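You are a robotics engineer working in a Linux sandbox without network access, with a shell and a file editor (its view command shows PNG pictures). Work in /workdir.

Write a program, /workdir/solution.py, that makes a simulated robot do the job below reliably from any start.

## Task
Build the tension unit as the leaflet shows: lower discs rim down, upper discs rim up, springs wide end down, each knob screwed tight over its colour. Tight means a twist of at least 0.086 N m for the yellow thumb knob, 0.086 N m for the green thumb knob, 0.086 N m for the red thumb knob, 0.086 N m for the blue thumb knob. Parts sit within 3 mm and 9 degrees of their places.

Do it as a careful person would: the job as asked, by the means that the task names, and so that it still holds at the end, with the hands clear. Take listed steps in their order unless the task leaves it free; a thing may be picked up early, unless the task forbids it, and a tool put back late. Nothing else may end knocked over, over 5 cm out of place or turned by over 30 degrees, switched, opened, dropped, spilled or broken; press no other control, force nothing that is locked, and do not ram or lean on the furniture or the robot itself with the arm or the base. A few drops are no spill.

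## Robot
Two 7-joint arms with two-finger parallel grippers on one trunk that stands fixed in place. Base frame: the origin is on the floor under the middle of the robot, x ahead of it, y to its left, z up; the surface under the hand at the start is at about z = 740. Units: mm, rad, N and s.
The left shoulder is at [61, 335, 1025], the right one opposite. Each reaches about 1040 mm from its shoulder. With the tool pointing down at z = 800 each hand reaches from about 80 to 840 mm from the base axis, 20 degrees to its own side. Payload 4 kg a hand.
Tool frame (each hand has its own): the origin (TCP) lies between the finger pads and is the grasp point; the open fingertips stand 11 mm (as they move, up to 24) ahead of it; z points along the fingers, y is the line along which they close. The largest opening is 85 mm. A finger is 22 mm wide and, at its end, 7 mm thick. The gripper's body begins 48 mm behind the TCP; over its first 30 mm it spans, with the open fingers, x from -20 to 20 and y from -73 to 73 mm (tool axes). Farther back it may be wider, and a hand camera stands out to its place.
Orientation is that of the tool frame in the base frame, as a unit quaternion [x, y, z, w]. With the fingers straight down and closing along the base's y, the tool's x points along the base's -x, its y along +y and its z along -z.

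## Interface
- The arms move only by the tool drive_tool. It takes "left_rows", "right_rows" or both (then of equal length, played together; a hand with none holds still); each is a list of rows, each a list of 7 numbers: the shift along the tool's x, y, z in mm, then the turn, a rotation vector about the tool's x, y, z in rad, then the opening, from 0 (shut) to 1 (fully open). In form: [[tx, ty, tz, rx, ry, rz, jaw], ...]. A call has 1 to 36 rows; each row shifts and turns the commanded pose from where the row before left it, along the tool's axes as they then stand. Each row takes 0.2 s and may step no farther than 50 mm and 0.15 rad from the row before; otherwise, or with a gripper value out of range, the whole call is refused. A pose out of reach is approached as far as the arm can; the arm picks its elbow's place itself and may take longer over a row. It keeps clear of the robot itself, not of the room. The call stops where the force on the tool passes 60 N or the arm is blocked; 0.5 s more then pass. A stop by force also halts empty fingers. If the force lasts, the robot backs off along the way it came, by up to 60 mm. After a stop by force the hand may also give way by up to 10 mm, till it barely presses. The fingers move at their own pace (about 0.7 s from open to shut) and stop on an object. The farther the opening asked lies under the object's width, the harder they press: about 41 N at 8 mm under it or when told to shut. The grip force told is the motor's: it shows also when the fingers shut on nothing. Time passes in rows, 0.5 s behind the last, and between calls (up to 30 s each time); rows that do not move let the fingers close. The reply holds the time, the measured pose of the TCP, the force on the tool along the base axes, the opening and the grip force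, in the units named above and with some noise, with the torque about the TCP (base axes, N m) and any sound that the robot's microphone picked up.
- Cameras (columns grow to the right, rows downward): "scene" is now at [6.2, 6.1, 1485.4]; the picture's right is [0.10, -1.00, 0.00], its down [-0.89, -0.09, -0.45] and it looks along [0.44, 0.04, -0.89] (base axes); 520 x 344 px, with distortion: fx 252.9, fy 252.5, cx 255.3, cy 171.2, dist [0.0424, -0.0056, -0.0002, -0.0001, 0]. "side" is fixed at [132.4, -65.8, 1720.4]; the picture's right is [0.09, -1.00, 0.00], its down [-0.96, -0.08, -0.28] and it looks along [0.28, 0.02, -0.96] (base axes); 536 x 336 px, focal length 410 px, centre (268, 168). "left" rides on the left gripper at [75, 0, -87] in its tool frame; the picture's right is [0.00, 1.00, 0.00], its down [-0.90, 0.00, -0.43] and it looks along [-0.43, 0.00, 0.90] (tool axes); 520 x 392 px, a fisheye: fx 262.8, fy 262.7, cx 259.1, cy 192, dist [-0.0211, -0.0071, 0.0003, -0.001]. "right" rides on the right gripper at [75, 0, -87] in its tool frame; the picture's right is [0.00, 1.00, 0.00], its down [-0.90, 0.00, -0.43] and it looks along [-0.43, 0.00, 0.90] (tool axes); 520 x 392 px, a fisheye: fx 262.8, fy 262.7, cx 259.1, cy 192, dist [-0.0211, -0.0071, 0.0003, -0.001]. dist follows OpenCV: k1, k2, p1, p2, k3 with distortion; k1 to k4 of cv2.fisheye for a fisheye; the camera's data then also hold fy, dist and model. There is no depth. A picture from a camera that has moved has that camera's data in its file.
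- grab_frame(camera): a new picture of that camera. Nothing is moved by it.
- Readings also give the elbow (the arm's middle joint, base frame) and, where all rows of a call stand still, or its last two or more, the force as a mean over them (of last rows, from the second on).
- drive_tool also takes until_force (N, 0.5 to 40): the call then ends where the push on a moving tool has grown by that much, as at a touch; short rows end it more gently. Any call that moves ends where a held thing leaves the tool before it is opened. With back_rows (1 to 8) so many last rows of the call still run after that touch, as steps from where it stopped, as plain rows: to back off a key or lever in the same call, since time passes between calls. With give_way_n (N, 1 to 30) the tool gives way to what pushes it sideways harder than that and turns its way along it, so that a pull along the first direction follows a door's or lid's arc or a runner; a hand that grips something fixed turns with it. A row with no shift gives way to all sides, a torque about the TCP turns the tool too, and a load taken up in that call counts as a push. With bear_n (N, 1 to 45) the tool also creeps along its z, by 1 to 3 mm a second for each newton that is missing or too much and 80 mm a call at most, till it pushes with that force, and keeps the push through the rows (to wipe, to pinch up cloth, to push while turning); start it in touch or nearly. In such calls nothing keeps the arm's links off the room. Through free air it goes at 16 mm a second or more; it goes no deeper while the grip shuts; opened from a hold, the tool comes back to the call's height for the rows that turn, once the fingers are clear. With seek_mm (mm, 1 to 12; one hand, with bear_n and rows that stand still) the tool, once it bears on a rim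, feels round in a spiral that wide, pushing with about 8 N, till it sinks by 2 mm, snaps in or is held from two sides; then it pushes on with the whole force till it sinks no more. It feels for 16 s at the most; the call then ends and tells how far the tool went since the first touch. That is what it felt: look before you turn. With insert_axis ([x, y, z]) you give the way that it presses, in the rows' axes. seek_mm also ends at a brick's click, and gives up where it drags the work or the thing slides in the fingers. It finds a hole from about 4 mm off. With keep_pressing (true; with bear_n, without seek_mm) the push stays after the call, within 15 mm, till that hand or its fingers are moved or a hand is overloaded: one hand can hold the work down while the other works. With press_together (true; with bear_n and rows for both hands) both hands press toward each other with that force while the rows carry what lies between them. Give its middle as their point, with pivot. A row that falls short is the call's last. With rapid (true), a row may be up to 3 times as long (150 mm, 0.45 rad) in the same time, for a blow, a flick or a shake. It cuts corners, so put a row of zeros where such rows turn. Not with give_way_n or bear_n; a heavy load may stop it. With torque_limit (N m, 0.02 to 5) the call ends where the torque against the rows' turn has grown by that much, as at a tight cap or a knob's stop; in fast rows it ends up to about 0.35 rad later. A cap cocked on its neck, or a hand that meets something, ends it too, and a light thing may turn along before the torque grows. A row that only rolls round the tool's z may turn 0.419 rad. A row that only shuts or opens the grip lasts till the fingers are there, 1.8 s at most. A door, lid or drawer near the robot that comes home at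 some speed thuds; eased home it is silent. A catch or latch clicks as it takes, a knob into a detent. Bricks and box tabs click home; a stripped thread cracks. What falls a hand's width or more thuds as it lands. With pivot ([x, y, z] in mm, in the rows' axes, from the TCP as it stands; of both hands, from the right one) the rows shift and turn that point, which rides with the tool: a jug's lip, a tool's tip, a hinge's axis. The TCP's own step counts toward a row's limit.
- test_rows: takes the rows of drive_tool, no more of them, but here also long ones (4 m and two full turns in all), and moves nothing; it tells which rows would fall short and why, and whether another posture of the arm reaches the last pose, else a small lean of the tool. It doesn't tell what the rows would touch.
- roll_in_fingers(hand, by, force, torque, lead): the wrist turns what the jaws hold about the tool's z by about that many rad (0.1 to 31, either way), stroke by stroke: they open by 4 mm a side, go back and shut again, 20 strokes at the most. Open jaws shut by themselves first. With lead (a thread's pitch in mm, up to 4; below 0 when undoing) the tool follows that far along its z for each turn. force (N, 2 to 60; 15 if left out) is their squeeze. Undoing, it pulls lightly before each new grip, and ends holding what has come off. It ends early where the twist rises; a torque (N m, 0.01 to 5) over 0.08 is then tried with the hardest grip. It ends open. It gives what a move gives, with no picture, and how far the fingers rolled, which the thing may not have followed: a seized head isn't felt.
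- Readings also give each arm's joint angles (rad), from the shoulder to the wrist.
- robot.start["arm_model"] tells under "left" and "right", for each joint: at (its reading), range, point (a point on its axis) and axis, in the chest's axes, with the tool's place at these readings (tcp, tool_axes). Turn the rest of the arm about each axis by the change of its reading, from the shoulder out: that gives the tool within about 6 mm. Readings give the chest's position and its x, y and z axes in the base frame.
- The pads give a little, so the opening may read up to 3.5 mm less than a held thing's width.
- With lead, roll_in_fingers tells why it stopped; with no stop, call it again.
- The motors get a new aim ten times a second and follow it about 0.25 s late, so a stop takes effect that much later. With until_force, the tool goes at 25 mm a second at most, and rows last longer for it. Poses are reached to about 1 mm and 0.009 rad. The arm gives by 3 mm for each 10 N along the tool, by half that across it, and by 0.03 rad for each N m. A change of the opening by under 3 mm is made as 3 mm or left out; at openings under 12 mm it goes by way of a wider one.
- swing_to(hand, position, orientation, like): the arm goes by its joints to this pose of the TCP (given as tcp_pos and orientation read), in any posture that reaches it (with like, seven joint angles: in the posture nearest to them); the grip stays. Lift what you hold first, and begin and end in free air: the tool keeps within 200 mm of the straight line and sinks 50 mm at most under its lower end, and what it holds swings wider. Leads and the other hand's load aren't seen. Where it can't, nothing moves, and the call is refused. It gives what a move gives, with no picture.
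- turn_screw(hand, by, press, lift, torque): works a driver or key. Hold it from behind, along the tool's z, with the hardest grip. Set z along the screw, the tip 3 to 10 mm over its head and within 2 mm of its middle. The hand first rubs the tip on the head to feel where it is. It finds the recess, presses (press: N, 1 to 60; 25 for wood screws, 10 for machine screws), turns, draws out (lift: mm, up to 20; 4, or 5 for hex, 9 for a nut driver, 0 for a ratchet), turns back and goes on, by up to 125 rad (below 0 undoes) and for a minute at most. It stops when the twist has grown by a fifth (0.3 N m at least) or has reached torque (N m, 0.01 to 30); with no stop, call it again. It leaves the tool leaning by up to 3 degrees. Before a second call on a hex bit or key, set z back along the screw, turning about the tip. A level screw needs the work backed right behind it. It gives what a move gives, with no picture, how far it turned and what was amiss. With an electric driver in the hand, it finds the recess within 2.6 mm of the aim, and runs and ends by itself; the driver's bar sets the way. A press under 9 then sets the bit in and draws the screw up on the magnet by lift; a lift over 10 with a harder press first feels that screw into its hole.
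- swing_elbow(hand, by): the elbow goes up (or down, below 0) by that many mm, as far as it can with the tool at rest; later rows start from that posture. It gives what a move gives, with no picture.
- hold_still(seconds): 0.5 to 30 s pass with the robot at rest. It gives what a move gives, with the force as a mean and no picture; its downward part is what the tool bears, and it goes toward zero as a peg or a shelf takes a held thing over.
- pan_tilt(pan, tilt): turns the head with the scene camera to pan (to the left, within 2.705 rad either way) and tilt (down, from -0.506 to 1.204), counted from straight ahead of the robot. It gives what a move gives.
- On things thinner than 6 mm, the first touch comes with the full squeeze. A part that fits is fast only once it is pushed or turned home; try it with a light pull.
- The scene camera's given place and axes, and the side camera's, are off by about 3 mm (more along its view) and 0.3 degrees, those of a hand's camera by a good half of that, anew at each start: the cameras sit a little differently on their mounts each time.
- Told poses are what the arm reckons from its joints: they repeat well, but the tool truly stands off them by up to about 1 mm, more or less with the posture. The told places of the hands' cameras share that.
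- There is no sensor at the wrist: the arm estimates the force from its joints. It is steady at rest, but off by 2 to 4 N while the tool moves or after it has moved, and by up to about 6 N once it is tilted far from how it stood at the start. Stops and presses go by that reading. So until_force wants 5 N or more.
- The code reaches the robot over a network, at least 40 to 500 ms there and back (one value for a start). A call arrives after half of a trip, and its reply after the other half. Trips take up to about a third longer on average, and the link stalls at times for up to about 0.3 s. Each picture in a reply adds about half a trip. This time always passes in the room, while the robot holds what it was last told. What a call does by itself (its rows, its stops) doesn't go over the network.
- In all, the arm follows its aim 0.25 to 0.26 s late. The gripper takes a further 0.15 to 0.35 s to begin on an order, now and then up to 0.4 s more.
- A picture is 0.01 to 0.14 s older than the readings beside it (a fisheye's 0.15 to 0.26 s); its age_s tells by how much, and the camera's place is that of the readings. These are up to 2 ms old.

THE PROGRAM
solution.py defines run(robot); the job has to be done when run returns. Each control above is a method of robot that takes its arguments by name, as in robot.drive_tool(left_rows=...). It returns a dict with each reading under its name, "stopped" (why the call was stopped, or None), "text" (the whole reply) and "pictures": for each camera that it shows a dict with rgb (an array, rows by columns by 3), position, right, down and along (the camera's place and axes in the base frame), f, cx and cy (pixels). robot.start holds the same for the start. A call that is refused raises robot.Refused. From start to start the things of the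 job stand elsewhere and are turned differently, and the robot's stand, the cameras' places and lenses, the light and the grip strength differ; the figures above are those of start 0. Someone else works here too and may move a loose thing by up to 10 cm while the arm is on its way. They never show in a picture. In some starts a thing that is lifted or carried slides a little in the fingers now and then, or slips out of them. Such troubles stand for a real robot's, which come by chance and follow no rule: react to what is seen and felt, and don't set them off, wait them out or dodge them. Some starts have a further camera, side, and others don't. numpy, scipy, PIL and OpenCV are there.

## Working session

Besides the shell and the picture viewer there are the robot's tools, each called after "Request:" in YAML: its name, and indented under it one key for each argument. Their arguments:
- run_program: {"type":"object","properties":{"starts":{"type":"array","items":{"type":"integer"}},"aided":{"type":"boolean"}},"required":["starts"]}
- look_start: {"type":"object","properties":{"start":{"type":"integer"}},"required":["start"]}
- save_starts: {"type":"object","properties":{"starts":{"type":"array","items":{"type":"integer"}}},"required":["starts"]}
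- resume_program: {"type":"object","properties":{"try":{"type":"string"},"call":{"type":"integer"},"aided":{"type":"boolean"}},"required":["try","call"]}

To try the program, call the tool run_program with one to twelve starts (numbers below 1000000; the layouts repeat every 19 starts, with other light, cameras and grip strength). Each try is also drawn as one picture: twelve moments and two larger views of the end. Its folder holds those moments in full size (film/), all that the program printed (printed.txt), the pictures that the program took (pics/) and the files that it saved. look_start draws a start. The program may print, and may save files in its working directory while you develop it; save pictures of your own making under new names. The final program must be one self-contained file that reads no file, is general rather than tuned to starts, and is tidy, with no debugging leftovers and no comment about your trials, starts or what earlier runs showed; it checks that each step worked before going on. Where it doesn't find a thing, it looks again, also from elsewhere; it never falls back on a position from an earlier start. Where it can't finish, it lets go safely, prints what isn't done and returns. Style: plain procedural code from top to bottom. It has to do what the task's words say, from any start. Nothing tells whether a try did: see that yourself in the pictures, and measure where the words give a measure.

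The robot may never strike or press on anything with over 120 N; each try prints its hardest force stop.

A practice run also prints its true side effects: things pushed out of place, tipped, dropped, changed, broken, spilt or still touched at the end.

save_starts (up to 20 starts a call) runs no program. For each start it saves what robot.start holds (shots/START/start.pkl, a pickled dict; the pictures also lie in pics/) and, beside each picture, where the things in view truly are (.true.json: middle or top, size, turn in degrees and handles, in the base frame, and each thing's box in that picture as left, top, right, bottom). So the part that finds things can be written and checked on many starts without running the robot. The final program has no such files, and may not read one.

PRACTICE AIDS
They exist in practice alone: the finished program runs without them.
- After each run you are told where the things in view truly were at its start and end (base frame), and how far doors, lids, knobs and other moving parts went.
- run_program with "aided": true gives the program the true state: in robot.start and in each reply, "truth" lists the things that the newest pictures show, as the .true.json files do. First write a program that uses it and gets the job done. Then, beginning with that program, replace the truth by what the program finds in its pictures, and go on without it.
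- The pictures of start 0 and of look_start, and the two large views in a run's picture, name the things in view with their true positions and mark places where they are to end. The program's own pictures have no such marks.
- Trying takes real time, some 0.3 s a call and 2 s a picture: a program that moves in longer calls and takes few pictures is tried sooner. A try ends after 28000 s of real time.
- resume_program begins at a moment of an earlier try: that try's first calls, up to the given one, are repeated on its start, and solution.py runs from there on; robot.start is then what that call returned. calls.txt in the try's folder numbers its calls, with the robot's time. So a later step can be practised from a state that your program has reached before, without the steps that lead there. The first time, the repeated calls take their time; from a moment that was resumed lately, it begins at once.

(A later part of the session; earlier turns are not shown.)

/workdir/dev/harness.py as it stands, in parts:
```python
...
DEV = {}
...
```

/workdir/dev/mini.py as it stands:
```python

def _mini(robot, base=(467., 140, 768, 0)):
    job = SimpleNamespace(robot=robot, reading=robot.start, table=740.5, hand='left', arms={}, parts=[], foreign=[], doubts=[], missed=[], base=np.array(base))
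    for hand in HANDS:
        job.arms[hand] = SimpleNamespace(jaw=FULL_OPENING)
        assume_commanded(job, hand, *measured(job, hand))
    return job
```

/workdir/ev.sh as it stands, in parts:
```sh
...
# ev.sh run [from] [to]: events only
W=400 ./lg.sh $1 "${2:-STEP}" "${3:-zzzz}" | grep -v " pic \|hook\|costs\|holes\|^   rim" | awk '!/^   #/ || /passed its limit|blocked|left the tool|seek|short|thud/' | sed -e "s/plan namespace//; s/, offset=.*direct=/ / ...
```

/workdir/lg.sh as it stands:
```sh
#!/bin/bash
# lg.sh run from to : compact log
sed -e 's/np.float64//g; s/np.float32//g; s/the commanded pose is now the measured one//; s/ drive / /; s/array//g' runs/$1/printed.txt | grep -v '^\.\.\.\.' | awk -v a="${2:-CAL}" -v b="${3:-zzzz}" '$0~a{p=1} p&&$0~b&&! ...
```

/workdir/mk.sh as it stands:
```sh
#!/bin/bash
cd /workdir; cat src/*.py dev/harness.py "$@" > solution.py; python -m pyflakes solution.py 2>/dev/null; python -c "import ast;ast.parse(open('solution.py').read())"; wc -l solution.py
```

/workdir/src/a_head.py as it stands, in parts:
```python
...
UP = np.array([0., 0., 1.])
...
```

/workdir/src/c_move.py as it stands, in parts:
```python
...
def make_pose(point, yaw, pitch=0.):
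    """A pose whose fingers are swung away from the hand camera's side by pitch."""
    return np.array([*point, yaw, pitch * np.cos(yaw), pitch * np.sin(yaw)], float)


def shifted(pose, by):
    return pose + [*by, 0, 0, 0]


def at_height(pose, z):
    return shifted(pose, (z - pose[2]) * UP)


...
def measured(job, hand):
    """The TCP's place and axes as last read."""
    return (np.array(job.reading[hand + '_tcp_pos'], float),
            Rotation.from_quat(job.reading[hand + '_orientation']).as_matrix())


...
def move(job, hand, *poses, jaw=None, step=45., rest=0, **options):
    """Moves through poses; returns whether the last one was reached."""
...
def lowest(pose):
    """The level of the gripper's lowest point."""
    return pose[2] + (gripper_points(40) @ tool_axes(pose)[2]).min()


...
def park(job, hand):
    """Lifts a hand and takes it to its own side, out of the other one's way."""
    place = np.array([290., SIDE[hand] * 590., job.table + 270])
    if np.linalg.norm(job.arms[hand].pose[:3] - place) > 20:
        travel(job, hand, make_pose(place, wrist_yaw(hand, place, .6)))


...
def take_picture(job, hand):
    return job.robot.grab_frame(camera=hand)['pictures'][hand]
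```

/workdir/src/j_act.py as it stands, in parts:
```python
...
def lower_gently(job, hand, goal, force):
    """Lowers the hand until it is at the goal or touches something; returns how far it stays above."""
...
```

```bash
cd /workdir; for s in 3 8; do W=400 ./lg.sh 031_start$s STEP | grep -E "STEP|STOOD|fit |plan|MISSED|LOST|set down|left the tool|n=1 .* g [12][0-9]\.|until_force': 8" | sed -e "s/plan namespace//; s/, offset=.*direct=/ /; s/ moved .*//; s/\(\.[0-9][0-9]\)[0-9]*/\1/g; s/  */ /g; s/yaw .* op/op/; s/ Tz.*q \[[^]]*\]//" | cut -c1-120 | head -90; echo; done
```

```text
STEP spring at yellow
 fit spring [451.56 43.58 757.31] [0. 0. 1.] misfit 0.01
 (cost=(0.36), pose=([451.56, 43.58, 774.31, -0.52, 0. , 0. ]), pitch=(0.0) True)
STOOD 1
LOST [477.82 204.22 800.16 0.75 -0.66 -0.61]
 fit spring [518.76 273.7 748.14] [-0.93 -0.33 0.14] misfit 0.16
 (cost=(152.06), pose=([515.48, 272.56, 765.63, 0.34, -0. , -0. ]), pitch=(-1.42) False)
MISSED
 fit spring [556.68 42.51 755.48] [0. 0. 1.] misfit 0.05
 (cost=(3.28), pose=([556.68, 42.51, 772.66, 1.54, 0. , 0. ]), pitch=(0.0) True)
STOOD 2
LOST [506.74 227.63 800.16 1.25 -0.29 -0.85]
 fit spring [517.89 189.72 750.37] [-0.22 -0.01 0.98] misfit 0.21
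 (cost=(21.07), pose=([516.2 , 189.61, 767.29, 0.07, 0.1 , 0.01]), pitch=(-0.12) True)
MISSED
 fit spring [503.4 43.73 757.74] [0. 0. 1.] misfit 0.02
 (cost=(0.36), pose=([503.4 , 43.73, 774.74, -0.46, 0. , 0. ]), pitch=(0.0) True)
STOOD 3
LOST [492.32 193.04 800.16 2. 0.37 -0.82]
 fit spring [494.84 213.62 745.16] [-0.98 -0.16 -0.12] misfit 0.14
 (cost=(87.55), pose=([488.9 , 212.67, 766.04, 0.16, 0.15, 0.02]), pitch=(-1.53) False)
 set down ((-80.08), ([432.91, 223.4 , 759.16, 1.21, -0.46, -1.22]), ([425.88, 204.68, 740.16]))
 #112 t=188.7 l n=5 {'until_force': 8} [433.5, 223.4, 768.0] op 13.6 g 34.9 F [1.1, 1.9, 0.1] ['stopped in row 5 (left h
 #113 t=189.7 l n=3 {'until_force': 8} [433.5, 223.2, 768.5] op 13.6 g 35.0 F [0.1, 1.0, -1.7] ['stopped in row 2 (left 
 fit spring [430.96 218.31 748.57] [0. 0. 1.] misfit 0.09
 (cost=(0.36), pose=([430.96, 218.31, 765.57, -0.18, 0. , 0. ]), pitch=(0.0) True)
STOOD 4
LOST [492.23 265.81 800.16 1.63 0.05 -0.9 ]
 fit spring [498.83 240.77 748.35] [0. 0. 1.] misfit 0.03
 (cost=(0.94), pose=([498.83, 240.77, 765.35, 0.3 , 0. , 0. ]), pitch=(0.0) True)
STOOD 5
LOST [480.4 249.32 800.16 1.52 -0.05 -0.9 ]
 fit spring [482.31 303.72 745.53] [-0.98 -0.13 -0.13] misfit 0.03
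 (cost=(88.47), pose=([476.35, 302.96, 766.04, 0.13, 0.15, 0.02]), pitch=(-1.54) False)
 set down ((-81.20), ([447.79, 248.2 , 759.18, 1.68, 0.14, -1.29]), ([449.88, 228.68, 740.16]))
 #163 t=274.0 l n=5 {'until_force': 8} [448.7, 248.0, 767.9] op 13.6 g 34.8 F [0.2, 1.3, 2.3] ['stopped in row 5 (left h
 #164 t=275.1 l n=3 {'until_force': 8} [448.0, 247.9, 767.4] op 13.6 g 34.3 F [-0.3, 1.2, 3.2] ['stopped in row 3 (left 
 fit spring [448.26 245.2 745.3 ] [-0.11 0.99 -0.12] misfit 0.02
 (cost=(94.67), pose=([447.62, 251.18, 766.04, 4.82, 0.02, -0.15]), pitch=(-1.53) False)
 set down ((-77.13), ([435.39, 318.11, 759.15, 1.07, -0.62, -1.14]), ([425.88, 300.68, 740.16]))
 #178 t=308.2 l n=5 {'until_force': 8} [436.5, 320.0, 777.6] op 13.6 g 34.4 F [1.6, 2.3, -0.5] ['stopped in row 3 (left 
 fit spring [443.19 334.7 746.13] [ 0.54 0.83 -0.11] misfit 0.03
 (cost=(92.75), pose=([446.49, 339.73, 766.04, 4.13, -0.08, -0.13]), pitch=(-1.53) False)
 set down ((-83.23), ([444.34, 270.89, 759.03, 1.87, 0.38, -1.24]), ([449.88, 252.68, 740.16]))
 #190 t=335.7 l n=5 {'until_force': 8} [444.6, 270.9, 767.8] op 13.6 g 34.5 F [-1.4, 0.9, 1.3] ['stopped in row 5 (left 
 #191 t=336.8 l n=3 {'until_force': 8} [444.7, 270.9, 768.1] op 13.6 g 34.9 F [-0.7, 1.0, 2.9] ['stopped in row 3 (left 
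 fit spring [445.28 266.54 745.76] [-0.02 0.99 -0.12] misfit 0.10
 (cost=(94.22), pose=([445.16, 272.56, 766.04, 4.73, 0. , -0.15]), pitch=(-1.53) False)
 set down ((-80.09), ([432.7 , 222.84, 759.09, 1.21, -0.46, -1.22]), ([425.88, 204.68, 740.16]))
 #207 t=374.6 l n=5 {'until_force': 8} [433.0, 222.3, 768.6] op 13.6 g 34.7 F [0.9, 0.8, 0.7] ['stopped in row 5 (left h
 #208 t=375.7 l n=3 {'until_force': 8} [432.2, 222.3, 767.4] op 13.6 g 35.1 F [0.1, 1.8, 0.6] ['stopped in row 3 (left h
 fit spring [431.62 219.95 745.4 ] [ 0.36 0.92 -0.12] misfit 0.02
 (cost=(94.36), pose=([433.82, 225.55, 766.04, 4.34, -0.05, -0.14]), pitch=(-1.54) False)
 set down ((-76.92), ([435.35, 318.03, 759.16, 1.07, -0.62, -1.14]), ([425.88, 300.68, 740.16]))
 #221 t=407.5 l n=5 {'until_force': 8} [435.5, 318.8, 777.3] op 13.6 g 35.3 F [1.4, 0.3, -0.6] ['stopped in row 3 (left 
 fit spring [426.69 306.09 748.51] [0. 0. 1.] misfit 0.02
 (cost=(0.36), pose=([426.69, 306.09, 765.51, 0.05, 0. , 0. ]), pitch=(0.0) True)
STOOD 6
LOST [480.64 298.86 800.16 1.04 -0.46 -0.77]
 fit spring [464.51 283.89 748.91] [0. 0. 1.] misfit 0.02
 (cost=(0.36), pose=([464.51, 283.89, 765.91, -0. , 0. , 0. ]), pitch=(0.0) True)
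STOOD 7
 #250 t=451.7 l n=6 {'until_force': 8} [565.8, 318.2, 811.9] op 14.0 g 34.8 F [-0.4, 0.1, 0.6] 
STEP spring at green
 fit spring [609.16 41.75 755.58] [0. 0. 1.] misfit 0.11
 (cost=(0.94), pose=([609.16, 41.75, 772.66, 0.02, 0. , 0. ]), pitch=(0.0) True)
STOOD 8
LOST [477.52 252.96 800.16 1.99 0.36 -0.82]
 fit spring [468.05 186.61 745.89] [ 0.99 0.09 -0.11] misfit 0.04
 (cost=(91.79), pose=([474.05, 187.15, 766.04, 3.23, -0.15, -0.01]), pitch=(-1.53) False)
 set down ((-83.01), ([449.2 , 271.94, 759.05, 1.61, 0.05, -1.3 ]), ([449.88, 252.68, 740.16]))
 #279 t=503.9 l n=5 {'until_force': 8} [449.7, 270.8, 780.5] op 13.6 g 35.1 F [-1.4, 0.5, 3.8] ['stopped in row 3 (left 
 fit spring [441.65 266.39 745.62] [-0.08 0.99 -0.11] misfit 0.05
 (cost=(94.13), pose=([441.17, 272.39, 766.04, 4.79, 0.01, -0.15]), pitch=(-1.53) False)
 set down ((-80.28), ([432.75, 222.98, 759.1 , 1.21, -0.46, -1.22]), ([425.88, 204.68, 740.16]))
 #292 t=538.2 l n=5 {'until_force': 8} [433.2, 222.6, 768.0] op 13.6 g 35.1 F [0.3, 1.7, 0.4] ['stopped in row 5 (left h
 #293 t=539.3 l n=3 {'until_force': 8} [433.2, 222.7, 767.6] op 13.6 g 34.8 F [1.9, 1.0, -0.5] ['stopped in row 3 (left 
 fit spring [430.87 222.9 745.6 ] [ 0.16 0.98 -0.11] misfit 0.05
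 (cost=(93.54), pose=([431.85, 228.84, 766.04, 4.55, -0.02, -0.15]), pitch=(-1.53) False)
 set down ((-77.97), ([435.25, 317.85, 759.08, 1.07, -0.62, -1.14]), ([425.88, 300.68, 740.16]))
 #305 t=571.4 l n=5 {'until_force': 8} [435.7, 318.5, 775.6] op 13.6 g 34.8 F [2.8, 1.4, 0.9] ['stopped in row 3 (left h
 #306 t=572.4 l n=4 {'until_force': 8} [435.4, 318.7, 775.5] op 13.6 g 34.9 F [1.0, 1.8, 1.3] ['stopped in row 2 (left h
 fit spring [441.51 329.74 745.99] [ 0.55 0.83 -0.12] misfit 0.02
 (cost=(93.07), pose=([444.83, 334.76, 766.04, 4.13, -0.08, -0.13]), pitch=(-1.53) False)
 set down ((-83.18), ([449.2 , 271.84, 759.06, 1.61, 0.05, -1.3 ]), ([449.88, 252.68, 740.16]))
 #318 t=600.1 l n=5 {'until_force': 8} [449.3, 270.3, 782.0] op 13.6 g 34.7 F [-0.7, 0.8, 3.1] ['stopped in row 3 (left 
 fit spring [454.42 265.32 746.2 ] [ 0.61 -0.78 -0.1 ] misfit 0.02
 (cost=(89.00), pose=([458.12, 260.57, 766.04, 2.23, -0.09, 0.12]), pitch=(-1.52) False)
 set down ((-82.11), ([446.48, 223.33, 758.96, 1.75, 0.23, -1.28]), ([449.88, 204.68, 740.16]))
 #328 t=624.1 l n=5 {'until_force': 8} [446.8, 223.0, 767.9] op 13.6 g 34.8 F [0.1, 1.2, 2.0] ['stopped in row 5 (left h

STEP spring at yellow
 fit spring [ 606.07 -100.09 756.49] [0. 0. 1.] misfit 0.02
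 (cost=(0.36), pose=([ 606.07, -100.09, 773.49, -0.55, 0. , 0. ]), pitch=(0.0) True)
 #35 t=70.7 l n=1 [606.4, -99.8, 773.4] op 13.6 g 19.8 F [-0.5, 0.4, 0.5] 
STOOD 1
LOST [617.4 -7.7 854.1 0.22 -0.45 -0.35]
 fit spring [662.34 -65.62 748.05] [0. 0. 1.] misfit 0.08
 (cost=(16.55), pose=([662.22, -64.95, 765.04, 1.74, 0.01, -0.04]), pitch=(-0.04) True)
 #54 t=104.2 l n=1 [662.1, -65.2, 765.1] op 13.6 g 19.8 F [-1.9, -0.4, -0.4] 
STOOD 2
LOST [629.27 122.41 799.99 1.29 -0.25 -0.86]
 fit spring [643.31 165.51 745.67] [-0.99 -0.03 -0.13] misfit 0.03
 (cost=(89.07), pose=([637.3 , 165.32, 765.87, 0.03, 0.15, 0. ]), pitch=(-1.55) False)
 #73 t=135.9 l n=1 [637.8, 165.4, 766.2] op 13.6 g 19.6 F [-2.2, 0.5, 0.5] 
 set down ((-56.85), ([595.13, 238.8 , 761.41, 1.87, 0.35, -1.14]), ([600.46, 221.25, 739.99]))
 #75 t=143.5 l n=5 {'until_force': 8} [594.9, 239.7, 778.3] op 13.6 g 19.7 F [-3.5, 1.2, 0.8] ['stopped in row 4 (left h
 #76 t=144.7 l n=4 {'until_force': 8} [594.4, 239.5, 778.8] op 13.6 g 20.0 F [-3.6, 0.6, 1.4] ['stopped in row 2 (left h
 fit spring [591.62 246.39 745.74] [-0.16 0.98 -0.11] misfit 0.04
 (cost=(94.09), pose=([590.65, 252.33, 765.87, 4.88, 0.02, -0.15]), pitch=(-1.53) False)
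 #86 t=170.3 l n=1 [591.1, 252.2, 766.1] op 14.0 g 19.7 F [-2.2, 0.4, -0.1] 
 set down ((-73.01), ([618.52, 167.55, 758.88, 1.88, 0.4 , -1.24]), ([624.46, 149.25, 739.99]))
 #88 t=179.4 l n=5 {'until_force': 8} [618.8, 167.0, 767.8] op 14.0 g 19.7 F [-4.8, -0.1, -3.3] ['stopped in row 5 (left
 #89 t=180.7 l n=3 {'until_force': 8} [618.9, 166.9, 767.8] op 14.0 g 19.7 F [-4.6, 0.1, -1.1] ['stopped in row 3 (left 
 fit spring [616.94 165.92 745.56] [-0.56 0.82 -0.12] misfit 0.10
 (cost=(125.18), pose=([616.94, 165.92, 764.49, -0.17, 0. , 0. ]), pitch=(0.0) False)
 #99 t=205.2 l n=1 [616.9, 166.5, 764.3] op 22.0 g 19.6 F [0.3, 1.2, -1.6] 
 set down ((-96.34), ([576.46, 221.25, 767.92, -0.09, 0. , 0. ]), ([576.46, 221.25, 739.99]))
 #101 t=209.8 l n=5 {'until_force': 8} [577.0, 221.3, 784.7] op 22.0 g 19.6 F [-1.0, -1.3, 0.8] ['stopped in row 4 (left
 #102 t=211.1 l n=4 {'until_force': 8} [577.1, 221.6, 784.7] op 22.0 g 20.0 F [-1.5, -1.2, 1.5] ['stopped in row 3 (left
 fit spring [ 658.28 -102.96 755.5 ] [0. 0. 1.] misfit 0.03
 (cost=(3.68), pose=([ 657.09, -102.3 , 773.29, -0.51, 0.07, -0.04]), pitch=(0.08) True)
 #112 t=226.2 l n=1 [656.7, -102.5, 773.8] op 13.6 g 20.0 F [-1.2, -0.4, 0.2] 
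STOOD 3
LOST [629.05 87.48 799.99 0.98 -0.5 -0.75]
 fit spring [666.55 91.51 744.84] [ 0.81 0.58 -0.11] misfit 0.07
 (cost=(165.34), pose=([667.9 , 91.69, 765.29, 0.13, -0.08, -0.01]), pitch=(-0.07) False)
 #131 t=258.9 l n=1 [668.3, 92.1, 765.4] op 13.6 g 19.1 F [-0.7, 0.1, -0.5] 
 set down ((-100.96), ([577.69, 4.66, 769.44, -0.45, -0.07, 0.03]), ([576.46, 5.25, 739.99]))
 #133 t=264.8 l n=5 {'until_force': 8} [577.8, 4.4, 767.2] op 13.6 g 19.5 F [-1.6, -1.0, -0.4] 
 fit spring [577.19 4.49 745.29] [ 0.81 -0.57 -0.11] misfit 0.09
 (cost=(91.24), pose=([582.12, 1.04, 765.87, 2.53, -0.12, 0.09]), pitch=(-1.53) False)
 #141 t=280.6 l n=1 [582.7, 1.0, 766.8] op 13.6 g 20.1 F [-0.3, -0.4, 0.4] 
 set down ((-51.65), ([560.38, -24.71, 758.94, 1.16, -0.52, -1.19]), ([552.46, -42.75, 739.99]))
 #143 t=287.7 l n=5 {'until_force': 8} [561.9, -25.3, 779.0] op 13.6 g 20.5 F [-5.2, 0.2, 1.1] ['stopped in row 3 (left 
 fit spring [557.72 -28.08 748.03] [0. 0. 1.] misfit 0.04
 (cost=(0.36), pose=([557.72, -28.08, 765.03, -0.51, 0. , 0. ]), pitch=(0.0) True)
 #153 t=310.7 l n=1 [557.6, -27.7, 765.2] op 13.2 g 20.0 F [-2.7, -0.5, 0.9] 
STOOD 4
LOST [634.29 145.8 799.99 1.72 0.14 -0.89]
 fit spring [621.55 223.81 745.25] [ 0.11 0.99 -0.11] misfit 0.03
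 (cost=(93.42), pose=([622.24, 229.79, 765.87, 4.6 , -0.02, -0.15]), pitch=(-1.53) False)
 #173 t=354.1 l n=1 [622.2, 229.8, 765.8] op 13.6 g 19.9 F [-0.8, 0.6, -0.9] 
 set down ((-50.42), ([606.67, -24.66, 761.42, 3.46, 1.14, 0.38]), ([624.46, -18.75, 739.99]))
 #175 t=361.1 l n=5 {'until_force': 8} [606.4, -24.9, 760.1] op 13.6 g 19.9 F [-0.5, -2.0, 1.8] 
 fit spring [617.94 -22.04 748.46] [0. 0. 1.] misfit 0.05
 (cost=(0.36), pose=([617.94, -22.04, 765.46, -0.45, 0. , 0. ]), pitch=(0.0) True)
 #184 t=380.6 l n=1 [617.7, -22.2, 765.9] op 13.2 g 20.0 F [-1.3, 0.6, -0.6] 
STOOD 5
LOST [646.41 64.86 799.99 1. -0.49 -0.76]
 fit spring [642.93 22.21 748.91] [0. 0. 1.] misfit 0.03
 (cost=(4.43), pose=([642.93, 22.21, 765.91, -0.37, 0. , 0. ]), pitch=(0.0) True)
 #203 t=417.2 l n=1 [642.6, 22.0, 766.0] op 14.4 g 19.4 F [-0.5, 0.3, 0.0] 
STOOD 6
LOST [641.55 41.99 799.99 1.74 0.15 -0.89]
 fit spring [624.3 14.06 748.28] [0. 0. 1.] misfit 0.03
 (cost=(0.36), pose=([624.3 , 14.06, 765.28, -0.4 , 0. , 0. ]), pitch=(0.0) True)
 #222 t=452.3 l n=1 [624.2, 14.2, 765.6] op 13.2 g 19.7 F [-1.5, 0.3, 0.5] 
STOOD 7
 #224 t=457.9 l n=6 {'until_force': 8} [716.4, 167.2, 811.2] op 13.2 g 19.6 F [-1.6, -1.1, -0.4] 
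STEP spring at green
 fit spring [ 710.66 -105.73 755.91] [0. 0. 1.] misfit 0.03
 (cost=(14.16), pose=([ 706.19, -103.44, 774.67, -0.47, 0.27, -0.14]), pitch=(0.29) True)
 #232 t=470.4 l n=1 [706.3, -103.3, 775.1] op 13.2 g 19.3 F [0.1, 0.1, -1.1] 
STOOD 8
LOST [627.88 23.86 799.99 0.89 -0.57 -0.7 ]
 fit spring [606.27 -17.41 745.64] [-0.2 -0.97 -0.1 ] misfit 0.04
 (cost=(87.90), pose=([605.06, -23.31, 765.87, 1.37, 0.03, 0.15]), pitch=(-1.51) False)
 #251 t=506.4 l n=1 [605.1, -23.2, 767.0] op 13.6 g 19.9 F [-1.0, -0.5, -0.3] 
 set down ((-54.47), ([559.47, 95.28, 758.82, 1.2 , -0.47, -1.21]), ([552.46, 77.25, 739.99]))
 #253 t=512.6 l n=5 {'until_force': 8} [561.1, 95.4, 778.6] op 13.6 g 19.8 F [-3.9, 1.2, 1.5] ['stopped in row 3 (left h
 fit spring [554. 78.63 748.82] [0. 0. 1.] misfit 0.06
 (cost=(0.36), pose=([554. , 78.63, 765.82, -0.36, 0. , 0. ]), pitch=(0.0) True)
 #261 t=528.2 l n=1 [553.4, 78.6, 765.3] op 13.6 g 20.2 F [-0.8, -0.6, -0.4] 
STOOD 9
LOST [634.35 132.68 799.99 1.51 -0.06 -0.9 ]
 fit spring [673.71 177.45 757.71] [-0.23 0.18 0.96] misfit 0.13
 (cost=(72.92), pose=([672.39, 178.52, 774.62, 2.46, 0.08, -0.06]), pitch=(0.19) True)
MISSED
 fit spring [ 759.44 -107.88 757.57] [0. 0. 1.] misfit 0.02
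 (cost=(14.35), pose=([ 754.42, -108.19, 774.67, 0.06, 0.3 , 0.02]), pitch=(0.29) True)
```

```bash
cd /workdir; for r in 023_start23 030_start16 030_start17 030_start14; do W=400 ./lg.sh $r STEP | grep -A3 "set down" | grep -E "set down|until_force': 8" | sed -e "s/\(\.[0-9][0-9]\)[0-9]*/\1/g; s/  */ /g" | cut -c1-190; done | head -50; W=400 ./lg.sh 031_start3 STEP | grep -E "#11[1-4] "
```

```text
 set down ((-66.59), ([385.45, 49.09, 758.04, 1.18, -0.5 , -1.2 ]), ([377.28, 29.53, 740.02]))
 #140 t=287.4 l n=4 {'until_force': 8} [385.1, 48.6, 768.3] yaw 1.17 z(-0.36 -0.88) op 13.6 g 30.9 F [-1.3, -0.9, 1.6] Tz 0.16 q [-1.35 1.75 0.62 0.86 1.52] ['stopped in row 4 (left hand): t
 #141 t=288.5 l n=3 {'until_force': 8} [384.8, 48.9, 767.8] yaw 1.17 z(-0.37 -0.88) op 13.6 g 31.0 F [-0.6, -1.7, 1.5] Tz -0.05 q [-1.35 1.75 0.62 0.86 1.52] ['stopped in row 3 (left hand): 
 set down ((-103.71), ([385.83, 122.17, 758.32, 1.18, -0.49, -1.19]), ([377.28, 101.53, 740.02]))
 #153 t=322.5 l n=4 {'until_force': 8} [385.6, 122.4, 766.2] yaw 1.18 z(-0.36 -0.88) op 13.6 g 30.9 F [-1.8, -0.7, 0.1] Tz 0.36 q [-1.4 1.74 0.68 1.05 1.51] ['stopped in row 4 (left hand): t
 #154 t=323.6 l n=2 {'until_force': 8} [385.6, 122.5, 766.4] yaw 1.18 z(-0.36 -0.88) op 13.6 g 30.4 F [-1.7, -1.1, 2.7] Tz 0.14 q [-1.4 1.74 0.68 1.05 1.51] ['stopped in row 2 (left hand): t
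 set down ((-103.37), ([385.08, 74.61, 758.34, 1.22, -0.45, -1.21]), ([377.28, 53.53, 740.02]))
 #166 t=356.0 l n=4 {'until_force': 8} [385.2, 74.7, 766.5] yaw 1.21 z(-0.33 -0.89) op 13.6 g 30.5 F [-1.8, 0.4, 1.6] Tz 0.15 q [-1.39 1.78 0.71 0.9 1.44] ['stopped in row 4 (left hand): the
 #167 t=357.1 l n=2 {'until_force': 8} [385.3, 74.7, 767.0] yaw 1.21 z(-0.33 -0.89) op 13.6 g 30.9 F [-1.2, 0.4, 0.7] Tz 0.01 q [-1.39 1.78 0.71 0.9 1.45] ['stopped in row 2 (left hand): the
 set down ((-108.53), ([350.99, 178.78, 765.34, -0.37, 0. , 0. ]), ([350.99, 178.78, 740.34]))
 set down ((-103.85), ([350.99, 250.78, 765.34, -0.16, 0. , 0. ]), ([350.99, 250.78, 740.34]))
 #143 t=256.1 l n=4 {'until_force': 8} [351.1, 250.3, 765.1] yaw -0.15 z(0.00 0.00) op 24.8 g 3.5 F [-0.4, -2.2, 1.7] Tz 0.12 q [-0.64 2.31 1.02 0.46 2. ] 
 set down ((1.53), ([331.63, 243.49, 758.36, 1.3 , -0.35, -1.25]), ([326.99, 226.78, 740.34]))
 #220 t=371.9 l n=4 {'until_force': 8} [331.4, 243.0, 767.9] yaw 1.30 z(-0.25 -0.92) op 24.8 g 23.1 F [1.3, -1.7, 3.3] Tz -0.11 q [-0.89 1.87 0.11 0.97 2.18] ['stopped in row 4 (left hand): 
 #221 t=373.0 l n=2 {'until_force': 8} [331.2, 243.1, 767.9] yaw 1.29 z(-0.26 -0.92) op 24.8 g 22.6 F [1.5, -0.1, 3.0] Tz -0.08 q [-0.89 1.87 0.11 0.98 2.18] ['stopped in row 2 (left hand): 
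 set down ((17.67), ([331.8 , 147.44, 758.36, 1.29, -0.36, -1.25]), ([326.99, 130.78, 740.34]))
 #249 t=430.3 l n=4 {'until_force': 8} [330.8, 147.1, 768.3] yaw 1.28 z(-0.26 -0.92) op 24.4 g 23.2 F [0.9, -0.3, 3.2] Tz 0.02 q [-1.01 1.98 0.24 0.72 1.96] ['stopped in row 4 (left hand): t
 #250 t=431.5 l n=3 {'until_force': 8} [331.1, 147.1, 768.1] yaw 1.29 z(-0.26 -0.92) op 24.4 g 22.9 F [0.5, 0.8, 3.8] Tz -0.01 q [-1.01 1.98 0.24 0.72 1.96] ['stopped in row 3 (left hand): t
 set down ((27.67), ([360.48, 48.16, 757.75, 1.14, -0.54, -1.18]), ([353.24, 32.4 , 739.73]))
 #117 t=215.3 l n=4 {'until_force': 8} [361.3, 48.0, 767.4] yaw 1.14 z(-0.39 -0.87) op 23.6 g 28.6 F [-3.9, -0.8, 0.6] Tz 0.11 q [-0.95 1.8 -0.1 0.72 2.16] ['stopped in row 4 (left hand): th
 #118 t=216.5 l n=2 {'until_force': 8} [361.2, 48.3, 767.6] yaw 1.13 z(-0.40 -0.87) op 23.6 g 28.7 F [-3.4, -0.7, 2.3] Tz 0.09 q [-0.95 1.8 -0.09 0.73 2.16] ['stopped in row 2 (left hand): t
 set down ((64.79), ([402.95, 248.8 , 759.75, 1.5 , -0.08, -1.19]), ([401.24, 224.4 , 739.73]))
 set down ((64.79), ([402.98, 249.16, 759.75, 1.5 , -0.08, -1.19]), ([401.24, 224.4 , 739.73]))
 #249 t=460.8 l n=4 {'until_force': 8} [402.8, 248.3, 777.0] yaw 1.50 z(-0.06 -0.92) op 24.0 g 9.4 F [-2.5, -1.9, 0.6] Tz 0.01 q [-1.19 1.87 0.46 0.87 1.68] ['stopped in row 3 (left hand): t
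 #250 t=462.0 l n=4 {'until_force': 8} [403.1, 248.6, 776.6] yaw 1.50 z(-0.06 -0.92) op 24.0 g 8.7 F [-2.0, -2.0, 1.1] Tz -0.06 q [-1.19 1.87 0.46 0.87 1.68] ['stopped in row 2 (left hand): 
 set down ((-107.71), ([425.24, 152.4 , 764.73, -0.34, 0. , 0. ]), ([425.24, 152.4 , 739.73]))
 #302 t=564.7 l n=4 {'until_force': 8} [425.2, 152.9, 765.5] yaw -0.34 z(-0.00 -0.00) op 18.0 g 28.7 F [0.9, 0.6, 2.4] Tz 0.04 q [-1.18 1.97 1.23 1.06 1.95] 
 set down ((-101.74), ([385.99, 220.1 , 757.93, 1.15, -0.52, -1.18]), ([377.24, 200.4 , 739.73]))
 set down ((-100.79), ([401.3 , 221.91, 757.75, 1.57, -0. , -1.3 ]), ([401.24, 200.4 , 739.73]))
 set down ((-108.53), ([350.4 , 151.98, 765.04, -0.44, 0. , 0. ]), ([350.4 , 151.98, 740.04]))
 #148 t=299.4 l n=4 {'until_force': 8} [349.5, 152.3, 764.2] yaw -0.44 z(-0.01 0.00) op 23.7 g 1.9 F [1.0, -0.1, 2.3] Tz 0.13 q [-0.94 2.18 1.13 0.74 1.94] 
 set down ((19.83), ([333.03, 96. , 758.06, 1.18, -0.5 , -1.2 ]), ([326.4 , 79.98, 740.04]))
   #111 t=187.1 l n=22  [432.7, 223.0, 778.4] yaw 1.215 z(-0.335 -0.904) op 13.6 g 34.8 F [2.1, 1.2, -0.6] Tz -0.18 q [-0.82  1.52 -0.13  1.21  2.27] 
   #112 t=188.7 l n=5 {'until_force': 8} [433.5, 223.4, 768.0] yaw 1.215 z(-0.334 -0.901) op 13.6 g 34.9 F [1.1, 1.9, 0.1] Tz -0.23 q [-0.79  1.51 -0.15  1.2   2.3 ] ['stopped in row 5 (left hand): the force on the tool changed by as much as was asked; the commanded pose now li']
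   #113 t=189.7 l n=3 {'until_force': 8} [433.5, 223.2, 768.5] yaw 1.216 z(-0.335 -0.903) op 13.6 g 35.0 F [0.1, 1.0, -1.7] Tz -0.05 q [-0.79  1.51 -0.15  1.21  2.3 ] ['stopped in row 2 (left hand): the force on the tool changed by as much as was asked; the commanded pose now li']
   #114 t=191.1 l n=1  [433.4, 223.2, 768.4] yaw 1.206 z(-0.344 -0.899) op 29.0 g 0.1 F [0.0, 0.7, -2.5] Tz -0.06 q [-0.79  1.5  -0.14  1.22  2.29] 
```

```bash
cd /workdir; cat > dev/sc2.py <<'E'
DEV.update(dots=0)
def _run(robot):
    job = _mini(robot, base=(567., 240, 768, 0)); job.table = 740.; hand = 'left'
    park(job, 'right')
    for yaw, pitches in ((1.5, (0, -.6, -.9, -1.0, -1.1, -1.15, -1.2, -1.25, -1.3, -1.4, .3, .45, .6, .75, .9)), (1.2, (-1.1, -1.2, -1.3)), (1.9, (-1.1, -1.2, -1.3))):
        for pitch in pitches:
            pose = make_pose([440, 170 if pitch <= 0 else 330, 790], yaw, pitch); pose = shifted(pose, (740 - lowest(pose)) * UP)
            move(job, hand, at_height(job.arms[hand].pose, 860), at_height(pose, 860), shifted(pose, 28 * UP), jaw=14, rest=2)
            for _ in range(2): lower_gently(job, hand, shifted(pose, -12 * UP), 9)
            print('RES yaw %.1f pitch %.2f model %.1f touch %.1f' % (yaw, pitch, pose[2] - 740, measured(job, hand)[0][2] - 740), np.arccos(-measured(job, hand)[1][2, 2]).round(3))
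            if pitch == -1.3 and yaw == 1.5: take_picture(job, 'scene'); take_picture(job, 'side') if 'side' in robot.start['pictures'] else 0
    move(job, hand, at_height(job.arms[hand].pose, 880))
    print(('.' * 100 + '\n') * 22)
E
./mk.sh dev/mini.py dev/sc2.py
```

```text
1473 solution.py
```

Request:
resume_program:
  try: "031_start3"
  call: 28

```text
start 3: the program ran to its end; ended at 202 s after 86 calls; force stops 0; side effects: none; picture: runs/032_start3/film.png
truly, at the start (base frame, mm): eyelet bar middle [463.0, 543.0, 750.0], turned 177.0 degrees; tension disc middle [462.0, 404.0, 758.0], turned 95.0 degrees; tension disc middle [457.0, 454.0, 761.0], turned 95.0 degrees; tension spring middle [453.0, 43.0, 757.0], turned -91.0 degrees; tension disc middle [513.0, 409.0, 758.0], turned 95.0 degrees; tension disc middle [509.0, 458.0, 761.0], turned 95.0 degrees; tension spring middle [505.0, 43.0, 757.0], turned -91.0 degrees; tension disc middle [565.0, 413.0, 758.0], turned 95.0 degrees; tension disc middle [561.0, 463.0, 761.0], turned 95.0 degrees; tension spring middle [557.0, 42.0, 757.0], turned -91.0 degrees; tension disc middle [617.0, 418.0, 758.0], turned 95.0 degrees; tension disc middle [613.0, 468.0, 761.0], turned 95.0 degrees; tension spring middle [609.0, 42.0, 757.0], turned -91.0 degrees; yellow thumb knob middle [556.0, -8.0, 757.0], turned -91.0 degrees; green thumb knob middle [423.0, 131.0, 749.0], turned -167.0 degrees; red thumb knob middle [683.0, -13.0, 749.0], turned 131.0 degrees
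truly, at the end (base frame, mm): eyelet bar middle [463.0, 543.0, 750.0], turned 177.0 degrees; tension disc middle [462.0, 404.0, 758.0], turned 95.0 degrees; tension disc middle [457.0, 454.0, 761.0], turned 95.0 degrees; tension spring middle [453.0, 43.0, 757.0], turned -91.0 degrees; tension disc middle [513.0, 409.0, 758.0], turned 95.0 degrees; tension disc middle [509.0, 458.0, 761.0], turned 95.0 degrees; tension spring middle [505.0, 43.0, 757.0], turned -91.0 degrees; tension disc middle [565.0, 413.0, 758.0], turned 95.0 degrees; tension disc middle [561.0, 463.0, 761.0], turned 95.0 degrees; tension spring middle [557.0, 42.0, 757.0], turned -91.0 degrees; tension disc middle [617.0, 418.0, 758.0], turned 95.0 degrees; tension disc middle [613.0, 468.0, 761.0], turned 95.0 degrees; tension spring middle [609.0, 42.0, 757.0], turned -91.0 degrees; yellow thumb knob middle [556.0, -8.0, 757.0], turned -91.0 degrees; green thumb knob middle [476.0, 188.0, 749.0], turned -159.0 degrees; red thumb knob middle [683.0, -13.0, 749.0], turned 131.0 degrees
ol changed by as much as was asked; the commanded pose now li']
RES yaw 1.9 pitch -1.30 model 17.0 touch 28.8 1.298
   #86 t=202.2 drive l n=3  [440.4, 170.7, 880.5] yaw 1.898 z(0.310 -0.912) op 14.0 g 0.1 F [-1.5, 0.9, 0.5] Tz 0.26 q [-1.15  2.27 -0.6   0.16  2.4 ] 
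....................................................................................................
....................................................................................................
....................................................................................................
....................................................................................................
....................................................................................................
....................................................................................................
....................................................................................................
....................................................................................................
....................................................................................................
....................................................................................................
....................................................................................................
....................................................................................................
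....................................................................................................
....................................................................................................
....................................................................................................
....................................................................................................
....................................................................................................
....................................................................................................
....................................................................................................
....................................................................................................
....................................................................................................
....................................................................................................

cpu 1.1
```

```bash
cd /workdir; grep RES runs/032_start3/printed.txt; ls runs/032_start3/pics
```

```text
RES yaw 1.5 pitch 0.00 model 24.0 touch 24.1 0.0
RES yaw 1.5 pitch -0.60 model 26.0 touch 26.4 0.599
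RES yaw 1.5 pitch -0.90 model 23.5 touch 23.6 0.898
RES yaw 1.5 pitch -1.00 model 22.2 touch 22.4 1.002
RES yaw 1.5 pitch -1.10 model 20.7 touch 20.7 1.105
RES yaw 1.5 pitch -1.15 model 19.8 touch 20.5 1.15
RES yaw 1.5 pitch -1.20 model 18.9 touch 21.8 1.196
RES yaw 1.5 pitch -1.25 model 18.0 touch 23.4 1.243
RES yaw 1.5 pitch -1.30 model 17.0 touch 28.8 1.299
RES yaw 1.5 pitch -1.40 model 23.5 touch 37.7 1.395
RES yaw 1.5 pitch 0.30 model 26.2 touch 26.5 0.307
RES yaw 1.5 pitch 0.45 model 26.4 touch 26.8 0.456
RES yaw 1.5 pitch 0.60 model 26.0 touch 26.5 0.599
RES yaw 1.5 pitch 0.75 model 25.1 touch 25.3 0.748
RES yaw 1.5 pitch 0.90 model 25.3 touch 23.8 0.902
RES yaw 1.2 pitch -1.10 model 20.7 touch 21.3 1.103
RES yaw 1.2 pitch -1.20 model 18.9 touch 23.3 1.198
RES yaw 1.2 pitch -1.30 model 17.0 touch 27.7 1.291
RES yaw 1.9 pitch -1.10 model 20.7 touch 20.8 1.101
RES yaw 1.9 pitch -1.20 model 18.9 touch 19.2 1.199
RES yaw 1.9 pitch -1.30 model 17.0 touch 28.8 1.298
081_scene.json
081_scene.png
```

```bash
cd /workdir; W=260 ./lg.sh 031_start3 STEP | grep -B7 "MISSED" | grep -v "pic \|hands" | cut -c1-260 | head -40; W=260 ./lg.sh 031_start8 STEP | grep -B7 "MISSED" | grep -v "pic \|hands" | cut -c1-260 | head -40;  W=260 ./lg.sh 031_start3 STEP | grep -B12 "MISSED" | grep "pic " | head
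```

```text
   near (([0., 2., 0.]), 0.92)
   costs [(37.4, 0.14, 748), (39.1, 0.03, 747), (41.3, -0.09, 747), (42.9, -0.84, 749), (44.2, -0.26, 747)]
   fit spring [518.76 273.7  748.14] [-0.93 -0.33  0.14] misfit 0.162 moved [ 2.87 -0.97 -4.03]
   plan namespace(cost=(152.06380759590104), pose=([515.48, 272.56, 765.63,   0.34,  -0.  ,  -0.  ]), pitch=(-1.428353240807978), offset=([-3.46,  0.  , 17.5 ]), direct=False)
   #53 t=93.4 l n=5  [515.4, 272.5, 795.8] yaw 0.336 z(-0.001 0.006) op 26.9 g 0.0 F [-1.5, 0.3, 0.0] Tz -0.1 q [-0.21  1.79  0.22  0.68  2.48] 
   #54 t=95.4 l n=7 {'until_force': 12} [516.0, 272.6, 779.3] yaw 0.336 z(0.011 -0.006) op 26.9 g 0.0 F [-1.9, -1.1, 1.9] Tz -0.17 q [-0.19  1.81  0.21  0.62  2.5 ] ['stopped in row 7 (left hand): the force on the tool changed by as much as was asked; the comm
MISSED
--
   near (([-4., -2.,  0.]), 0.89)
   costs [(45.9, -0.29, 748), (46.3, 0.19, 749), (53.2, -0.96, 749), (54.4, 0.98, 750), (60.2, -0.07, 746)]
   fit spring [517.89 189.72 750.37] [-0.22 -0.01  0.98] misfit 0.218 moved [ 4.01  1.04 -1.79]
   plan namespace(cost=(21.07794117857776), pose=([516.2 , 189.61, 767.29,   0.07,   0.1 ,   0.01]), pitch=(-0.12334254930867505), offset=([-0.,  0., 17.]), direct=True)
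   #81 t=137.7 l n=5  [515.9, 189.4, 797.2] yaw 0.068 z(0.102 0.007) op 27.3 g 0.0 F [-0.4, 0.1, -0.1] Tz 0.14 q [-0.3   1.82  0.42  0.6   2.38] 
   #82 t=139.4 l n=6 {'until_force': 12} [515.7, 189.2, 766.3] yaw 0.068 z(0.100 0.007) op 27.3 g 0.1 F [-0.4, -1.4, 1.2] Tz -0.06 q [-0.27  1.84  0.46  0.52  2.35] 
   #83 t=140.6 l n=1  [516.1, 189.1, 767.4] yaw 0.068 z(0.102 0.007) op 18.5 g 34.4 F [-1.4, -1.6, 3.4] Tz -0.04 q [-0.27  1.84  0.46  0.52  2.35] 
MISSED
--
   near (([0., 4., 0.]), 0.87)
   costs [(42.7, -0.12, 747), (55.7, -0.12, 747), (73.1, 0.99, 751), (83.2, -1.0, 749), (93.4, -0.13, 747)]
   fit spring [513.12 198.82 746.92] [ 0.65 -0.75 -0.12] misfit 0.133 moved [ 7.23 -9.86 -5.24]
   plan namespace(cost=(172.79178382985742), pose=([508.11, 198.36, 766.84,   0.09,   0.3 ,   0.03]), pitch=(0.3), offset=([ 1.09,  0.  , 20.52]), direct=False)
   #370 t=701.9 l n=7  [507.8, 198.2, 798.1] yaw 0.091 z(0.288 0.023) op 26.9 g 0.1 F [-0.1, 0.2, 3.1] Tz -0.01 q [-1.42  2.03  1.61  1.31  1.41] 
   #371 t=704.0 l n=7 {'until_force': 12} [508.4, 198.2, 776.3] yaw 0.093 z(0.296 0.026) op 26.9 g 0.0 F [-1.4, 0.6, 3.0] Tz -0.1 q [-1.37  2.04  1.68  1.3   1.37] ['stopped in row 7 (left hand): the force on the tool changed by as much as was asked; the comma
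MISSED
--
   near (([-2.  , -2.  ,  4.03]), 0.82)
   costs [(12.0, -0.11, 746), (25.5, -0.11, 745), (36.8, 1.0, 749), (44.1, -0.11, 746), (44.7, -1.0, 747)]
   fit spring [517.61 272.33 745.6 ] [-0.78 -0.61 -0.11] misfit 0.060 moved [ 0.85  0.63 -6.57]
   plan namespace(cost=(187.8988878712755), pose=([511.03, 271.55, 767.05,   0.12,   0.4 ,   0.05]), pitch=(0.39999999999999997), offset=([ 2.26,  0.  , 22.34]), direct=False)
   #391 t=743.6 l n=28  [511.3, 271.4, 797.8] yaw 0.117 z(0.388 0.048) op 26.9 g 0.1 F [-0.4, -0.2, 1.7] Tz -0.04 q [-1.35  2.18  1.76  1.21  1.36] 
   #392 t=745.8 l n=7 {'until_force': 12} [510.3, 271.4, 773.7] yaw 0.116 z(0.388 0.044) op 26.2 g 0.0 F [-1.8, 0.5, 3.5] Tz -0.08 q [-1.29  2.2   1.83  1.2   1.31] ['stopped in row 7 (left hand): the force on the tool changed by as much as was asked; the comm
MISSED
   near (([0., 2., 0.]), 0.93)
   costs [(38.8, -0.42, 748), (38.9, -0.1, 746), (39.2, 0.96, 758), (40.1, -0.21, 754), (42.9, 0.04, 748)]
   fit spring [673.71 177.45 757.71] [-0.23  0.18  0.96] misfit 0.131 moved [1.24 2.2  5.72]
   plan namespace(cost=(72.92330318591516), pose=([672.39, 178.52, 774.62,   2.46,   0.08,  -0.06]), pitch=(0.1940885597230917), offset=([ 0., -0., 17.]), direct=True)
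   #278 t=562.4 l n=23  [672.6, 178.3, 798.2] yaw 2.457 z(0.078 -0.066) op 26.8 g 0.0 F [-0.9, -0.1, -1.5] Tz -0.12 q [-0.62  1.19  0.58  1.    0.1 ] 
   #279 t=564.0 l n=5 {'until_force': 12} [672.9, 178.8, 791.6] yaw 2.460 z(0.086 -0.062) op 26.8 g 0.1 F [-1.8, 0.8, 0.5] Tz -0.1 q [-0.61  1.2   0.59  0.97  0.09] ['stopped in row 4 (left hand): the force on the tool changed by as much as was asked; the comm
MISSED
--
   near (([-2.  , -4.  , -5.72]), 0.94)
   costs [(20.6, -0.14, 746), (26.7, -0.3, 754), (27.8, -0.9, 749), (28.3, 0.07, 747), (30.4, 0.94, 751)]
   fit spring [675.87 175.69 746.04] [ 0.07  0.99 -0.14] misfit 0.081 moved [ 4.16  2.24 -5.96]
   plan namespace(cost=(408.1728624442742), pose=([677.17, 175.31, 765.29,   2.86,  -0.08,   0.02]), pitch=(0.08), offset=([ 0.18,  0.  , 19.31]), direct=False)
   #318 t=653.0 l n=26  [677.2, 175.4, 798.2] yaw 2.862 z(-0.076 0.021) op 26.8 g 0.1 F [0.9, -0.3, -0.6] Tz -0.05 q [-0.69  0.87  0.64  1.36 -0.26] 
   #319 t=654.5 l n=7 {'until_force': 12} [677.2, 174.6, 792.8] yaw 2.862 z(-0.076 0.023) op 26.8 g 0.0 F [0.6, -0.1, 0.4] Tz -0.02 q [-0.71  0.87  0.66  1.35 -0.28] ['stopped in row 4 (left hand): the force on the tool changed by as much as was asked; the com
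MISSED
--
   near (([-2.  , -2.  ,  5.96]), 0.93)
   costs [(22.2, -0.08, 746), (28.1, -0.2, 753), (31.3, 0.02, 747), (37.3, -0.11, 753), (38.4, 0.92, 751)]
   fit spring [675.66 175.87 746.27] [ 0.07  0.99 -0.08] misfit 0.082 moved [ 1.79  2.18 -5.72]
   plan namespace(cost=(271.82137282159505), pose=([669.23, 174.3 , 774.88,   3.38,   0.39,   0.09]), pitch=(-0.4), offset=([-5.04,  0.  , 28.93]), direct=False)
   #479 t=981.9 l n=29  [669.1, 174.2, 798.4] yaw -2.902 z(0.378 0.093) op 27.2 g 0.1 F [0.2, -0.9, -0.4] Tz 0.12 q [ 0.14  1.56  0.28  0.45 -0.84] 
   #480 t=983.7 l n=5 {'until_force': 12} [668.9, 173.4, 788.1] yaw -2.902 z(0.388 0.087) op 27.2 g 0.1 F [-2.1, 0.5, 1.5] Tz 0.1 q [ 0.15  1.58  0.28  0.4  -0.85] ['stopped in row 5 (left hand): the force on the tool changed by as much as was asked; the comma
MISSED
--
   near (([-4.  , -2.  ,  5.72]), 0.94)
   costs [(31.9, -0.04, 747), (36.8, -0.07, 746), (37.1, -0.14, 753), (39.6, -0.56, 748), (41.7, -0.16, 753)]
   fit spring [676.04 175.87 746.54] [ 0.09  0.99 -0.04] misfit 0.101 moved [ 4.38  2.01 -5.45]
   plan namespace(cost=(425.53107252022), pose=([671.18, 174.58, 766.67,   0.26,   0.29,   0.08]), pitch=(0.3), offset=([ 1.15, -0.  , 20.72]), direct=False)
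   #486 t=998.1 l n=5  [672.1, 174.9, 797.5] yaw 0.260 z(0.281 0.079) op 27.2 g 0.1 F [-0.2, 1.1, -1.5] Tz -0.13 q [-0.63  1.42  0.97  0.85  1.89] 
   #487 t=1000.0 l n=7 {'until_force': 12} [671.4, 172.1, 789.2] yaw 0.252 z(0.292 0.067) op 27.6 g 0.0 F [-2.0, 1.9, 0.3] Tz -0.08 q [-0.62  1.44  1.    0.81  1.86] ['stopped in row 6 (left hand): the force on the tool changed by as much as was asked; the com
MISSED
--
   near (([0., 0., 0.]), 0.88)
   costs [(67.2, -0.11, 745), (69.5, -0.12, 746), (70.9, -0.12, 745), (92.3, -0.12, 746), (102.8, 0.99, 748)]
   fit spring [622.5   87.7  745.27] [-0.98  0.16 -0.11] misfit 0.231 moved [-1.97 -1.54 -6.72]
   plan namespace(cost=(333.3960210175027), pose=([626.72,  84.98, 766.67,   2.57,  -0.25,   0.16]), pitch=(0.3), offset=([ 1.52,  0.  , 21.93]), direct=False)
   #493 t=1011.7 l n=22  [626.9, 85.5, 797.5] yaw 2.571 z(-0.249 0.162) op 27.2 g 0.1 F [-2.0, 0.1, -0.4] Tz -0.03 q [-0.29  0.51  0.3   1.68  0.06] 
   #494 t=1014.0 l n=7 {'until_force': 12} [627.0, 84.0, 780.5] yaw 2.568 z(-0.249 0.156) op 27.6 g 0.9 F [-1.2, -0.3, 1.1] Tz -0.01 q [-0.29  0.52  0.3   1.65  0.06] ['stopped in row 7 (left hand): the force on the tool changed by as much as was asked; the co
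MISSED
   #50 pic left t=None
   #52 pic left t=None
   #78 pic left t=None
   #80 pic left t=None
   #367 pic left t=None
   #369 pic left t=None
   #388 pic left t=None
   #390 pic left t=None
```

```bash
cd /workdir; for k in spring yellow green red blue disc; do echo -n "$k: "; grep -h "fit $k" runs/01[5-7]_*/printed.txt runs/023_*/printed.txt | sed 's/.*misfit \([0-9.]*\).*/\1/' | sort -n | tail -14 | tr '\n' ' '; echo; done; echo lying; grep -h "fit spring" runs/031_*/printed.txt | sed 's/.*misfit \([0-9.]*\).*/\1/' | sort -n | tr '\n' ' '
```

```text
spring: 0.154 0.187 0.218 0.242 0.259 0.265 0.281 0.297 0.308 0.308 0.322 0.593 0.600 0.663 
yellow: 0.015 0.015 0.017 0.018 0.019 0.020 0.021 0.021 0.022 0.022 0.022 0.025 0.066 0.118 
green: 0.009 0.009 0.009 0.009 0.009 0.010 0.011 0.011 0.011 0.012 0.012 0.012 0.012 0.013 
red: 0.016 0.017 0.023 0.029 0.030 0.031 0.031 0.033 0.040 0.055 0.078 0.091 0.094 0.104 
blue: 0.010 0.010 0.010 0.014 0.014 0.014 0.017 0.018 0.019 0.020 0.022 0.024 0.033 0.110 
disc: 0.087 0.088 0.089 0.091 0.100 0.103 0.113 0.292 0.323 0.328 0.336 0.390 0.394 0.426 
lying
0.019 0.020 0.022 0.022 0.022 0.022 0.024 0.027 0.027 0.029 0.030 0.030 0.030 0.031 0.031 0.032 0.034 0.034 0.036 0.037 0.045 0.045 0.049 0.049 0.050 0.052 0.057 0.059 0.060 0.063 0.064 0.070 0.081 0.082 0.087 0.092 0.099 0.101 0.101 0.104 0.114 0.131 0.133 0.149 0.162 0.218 0.231 0.730 
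```

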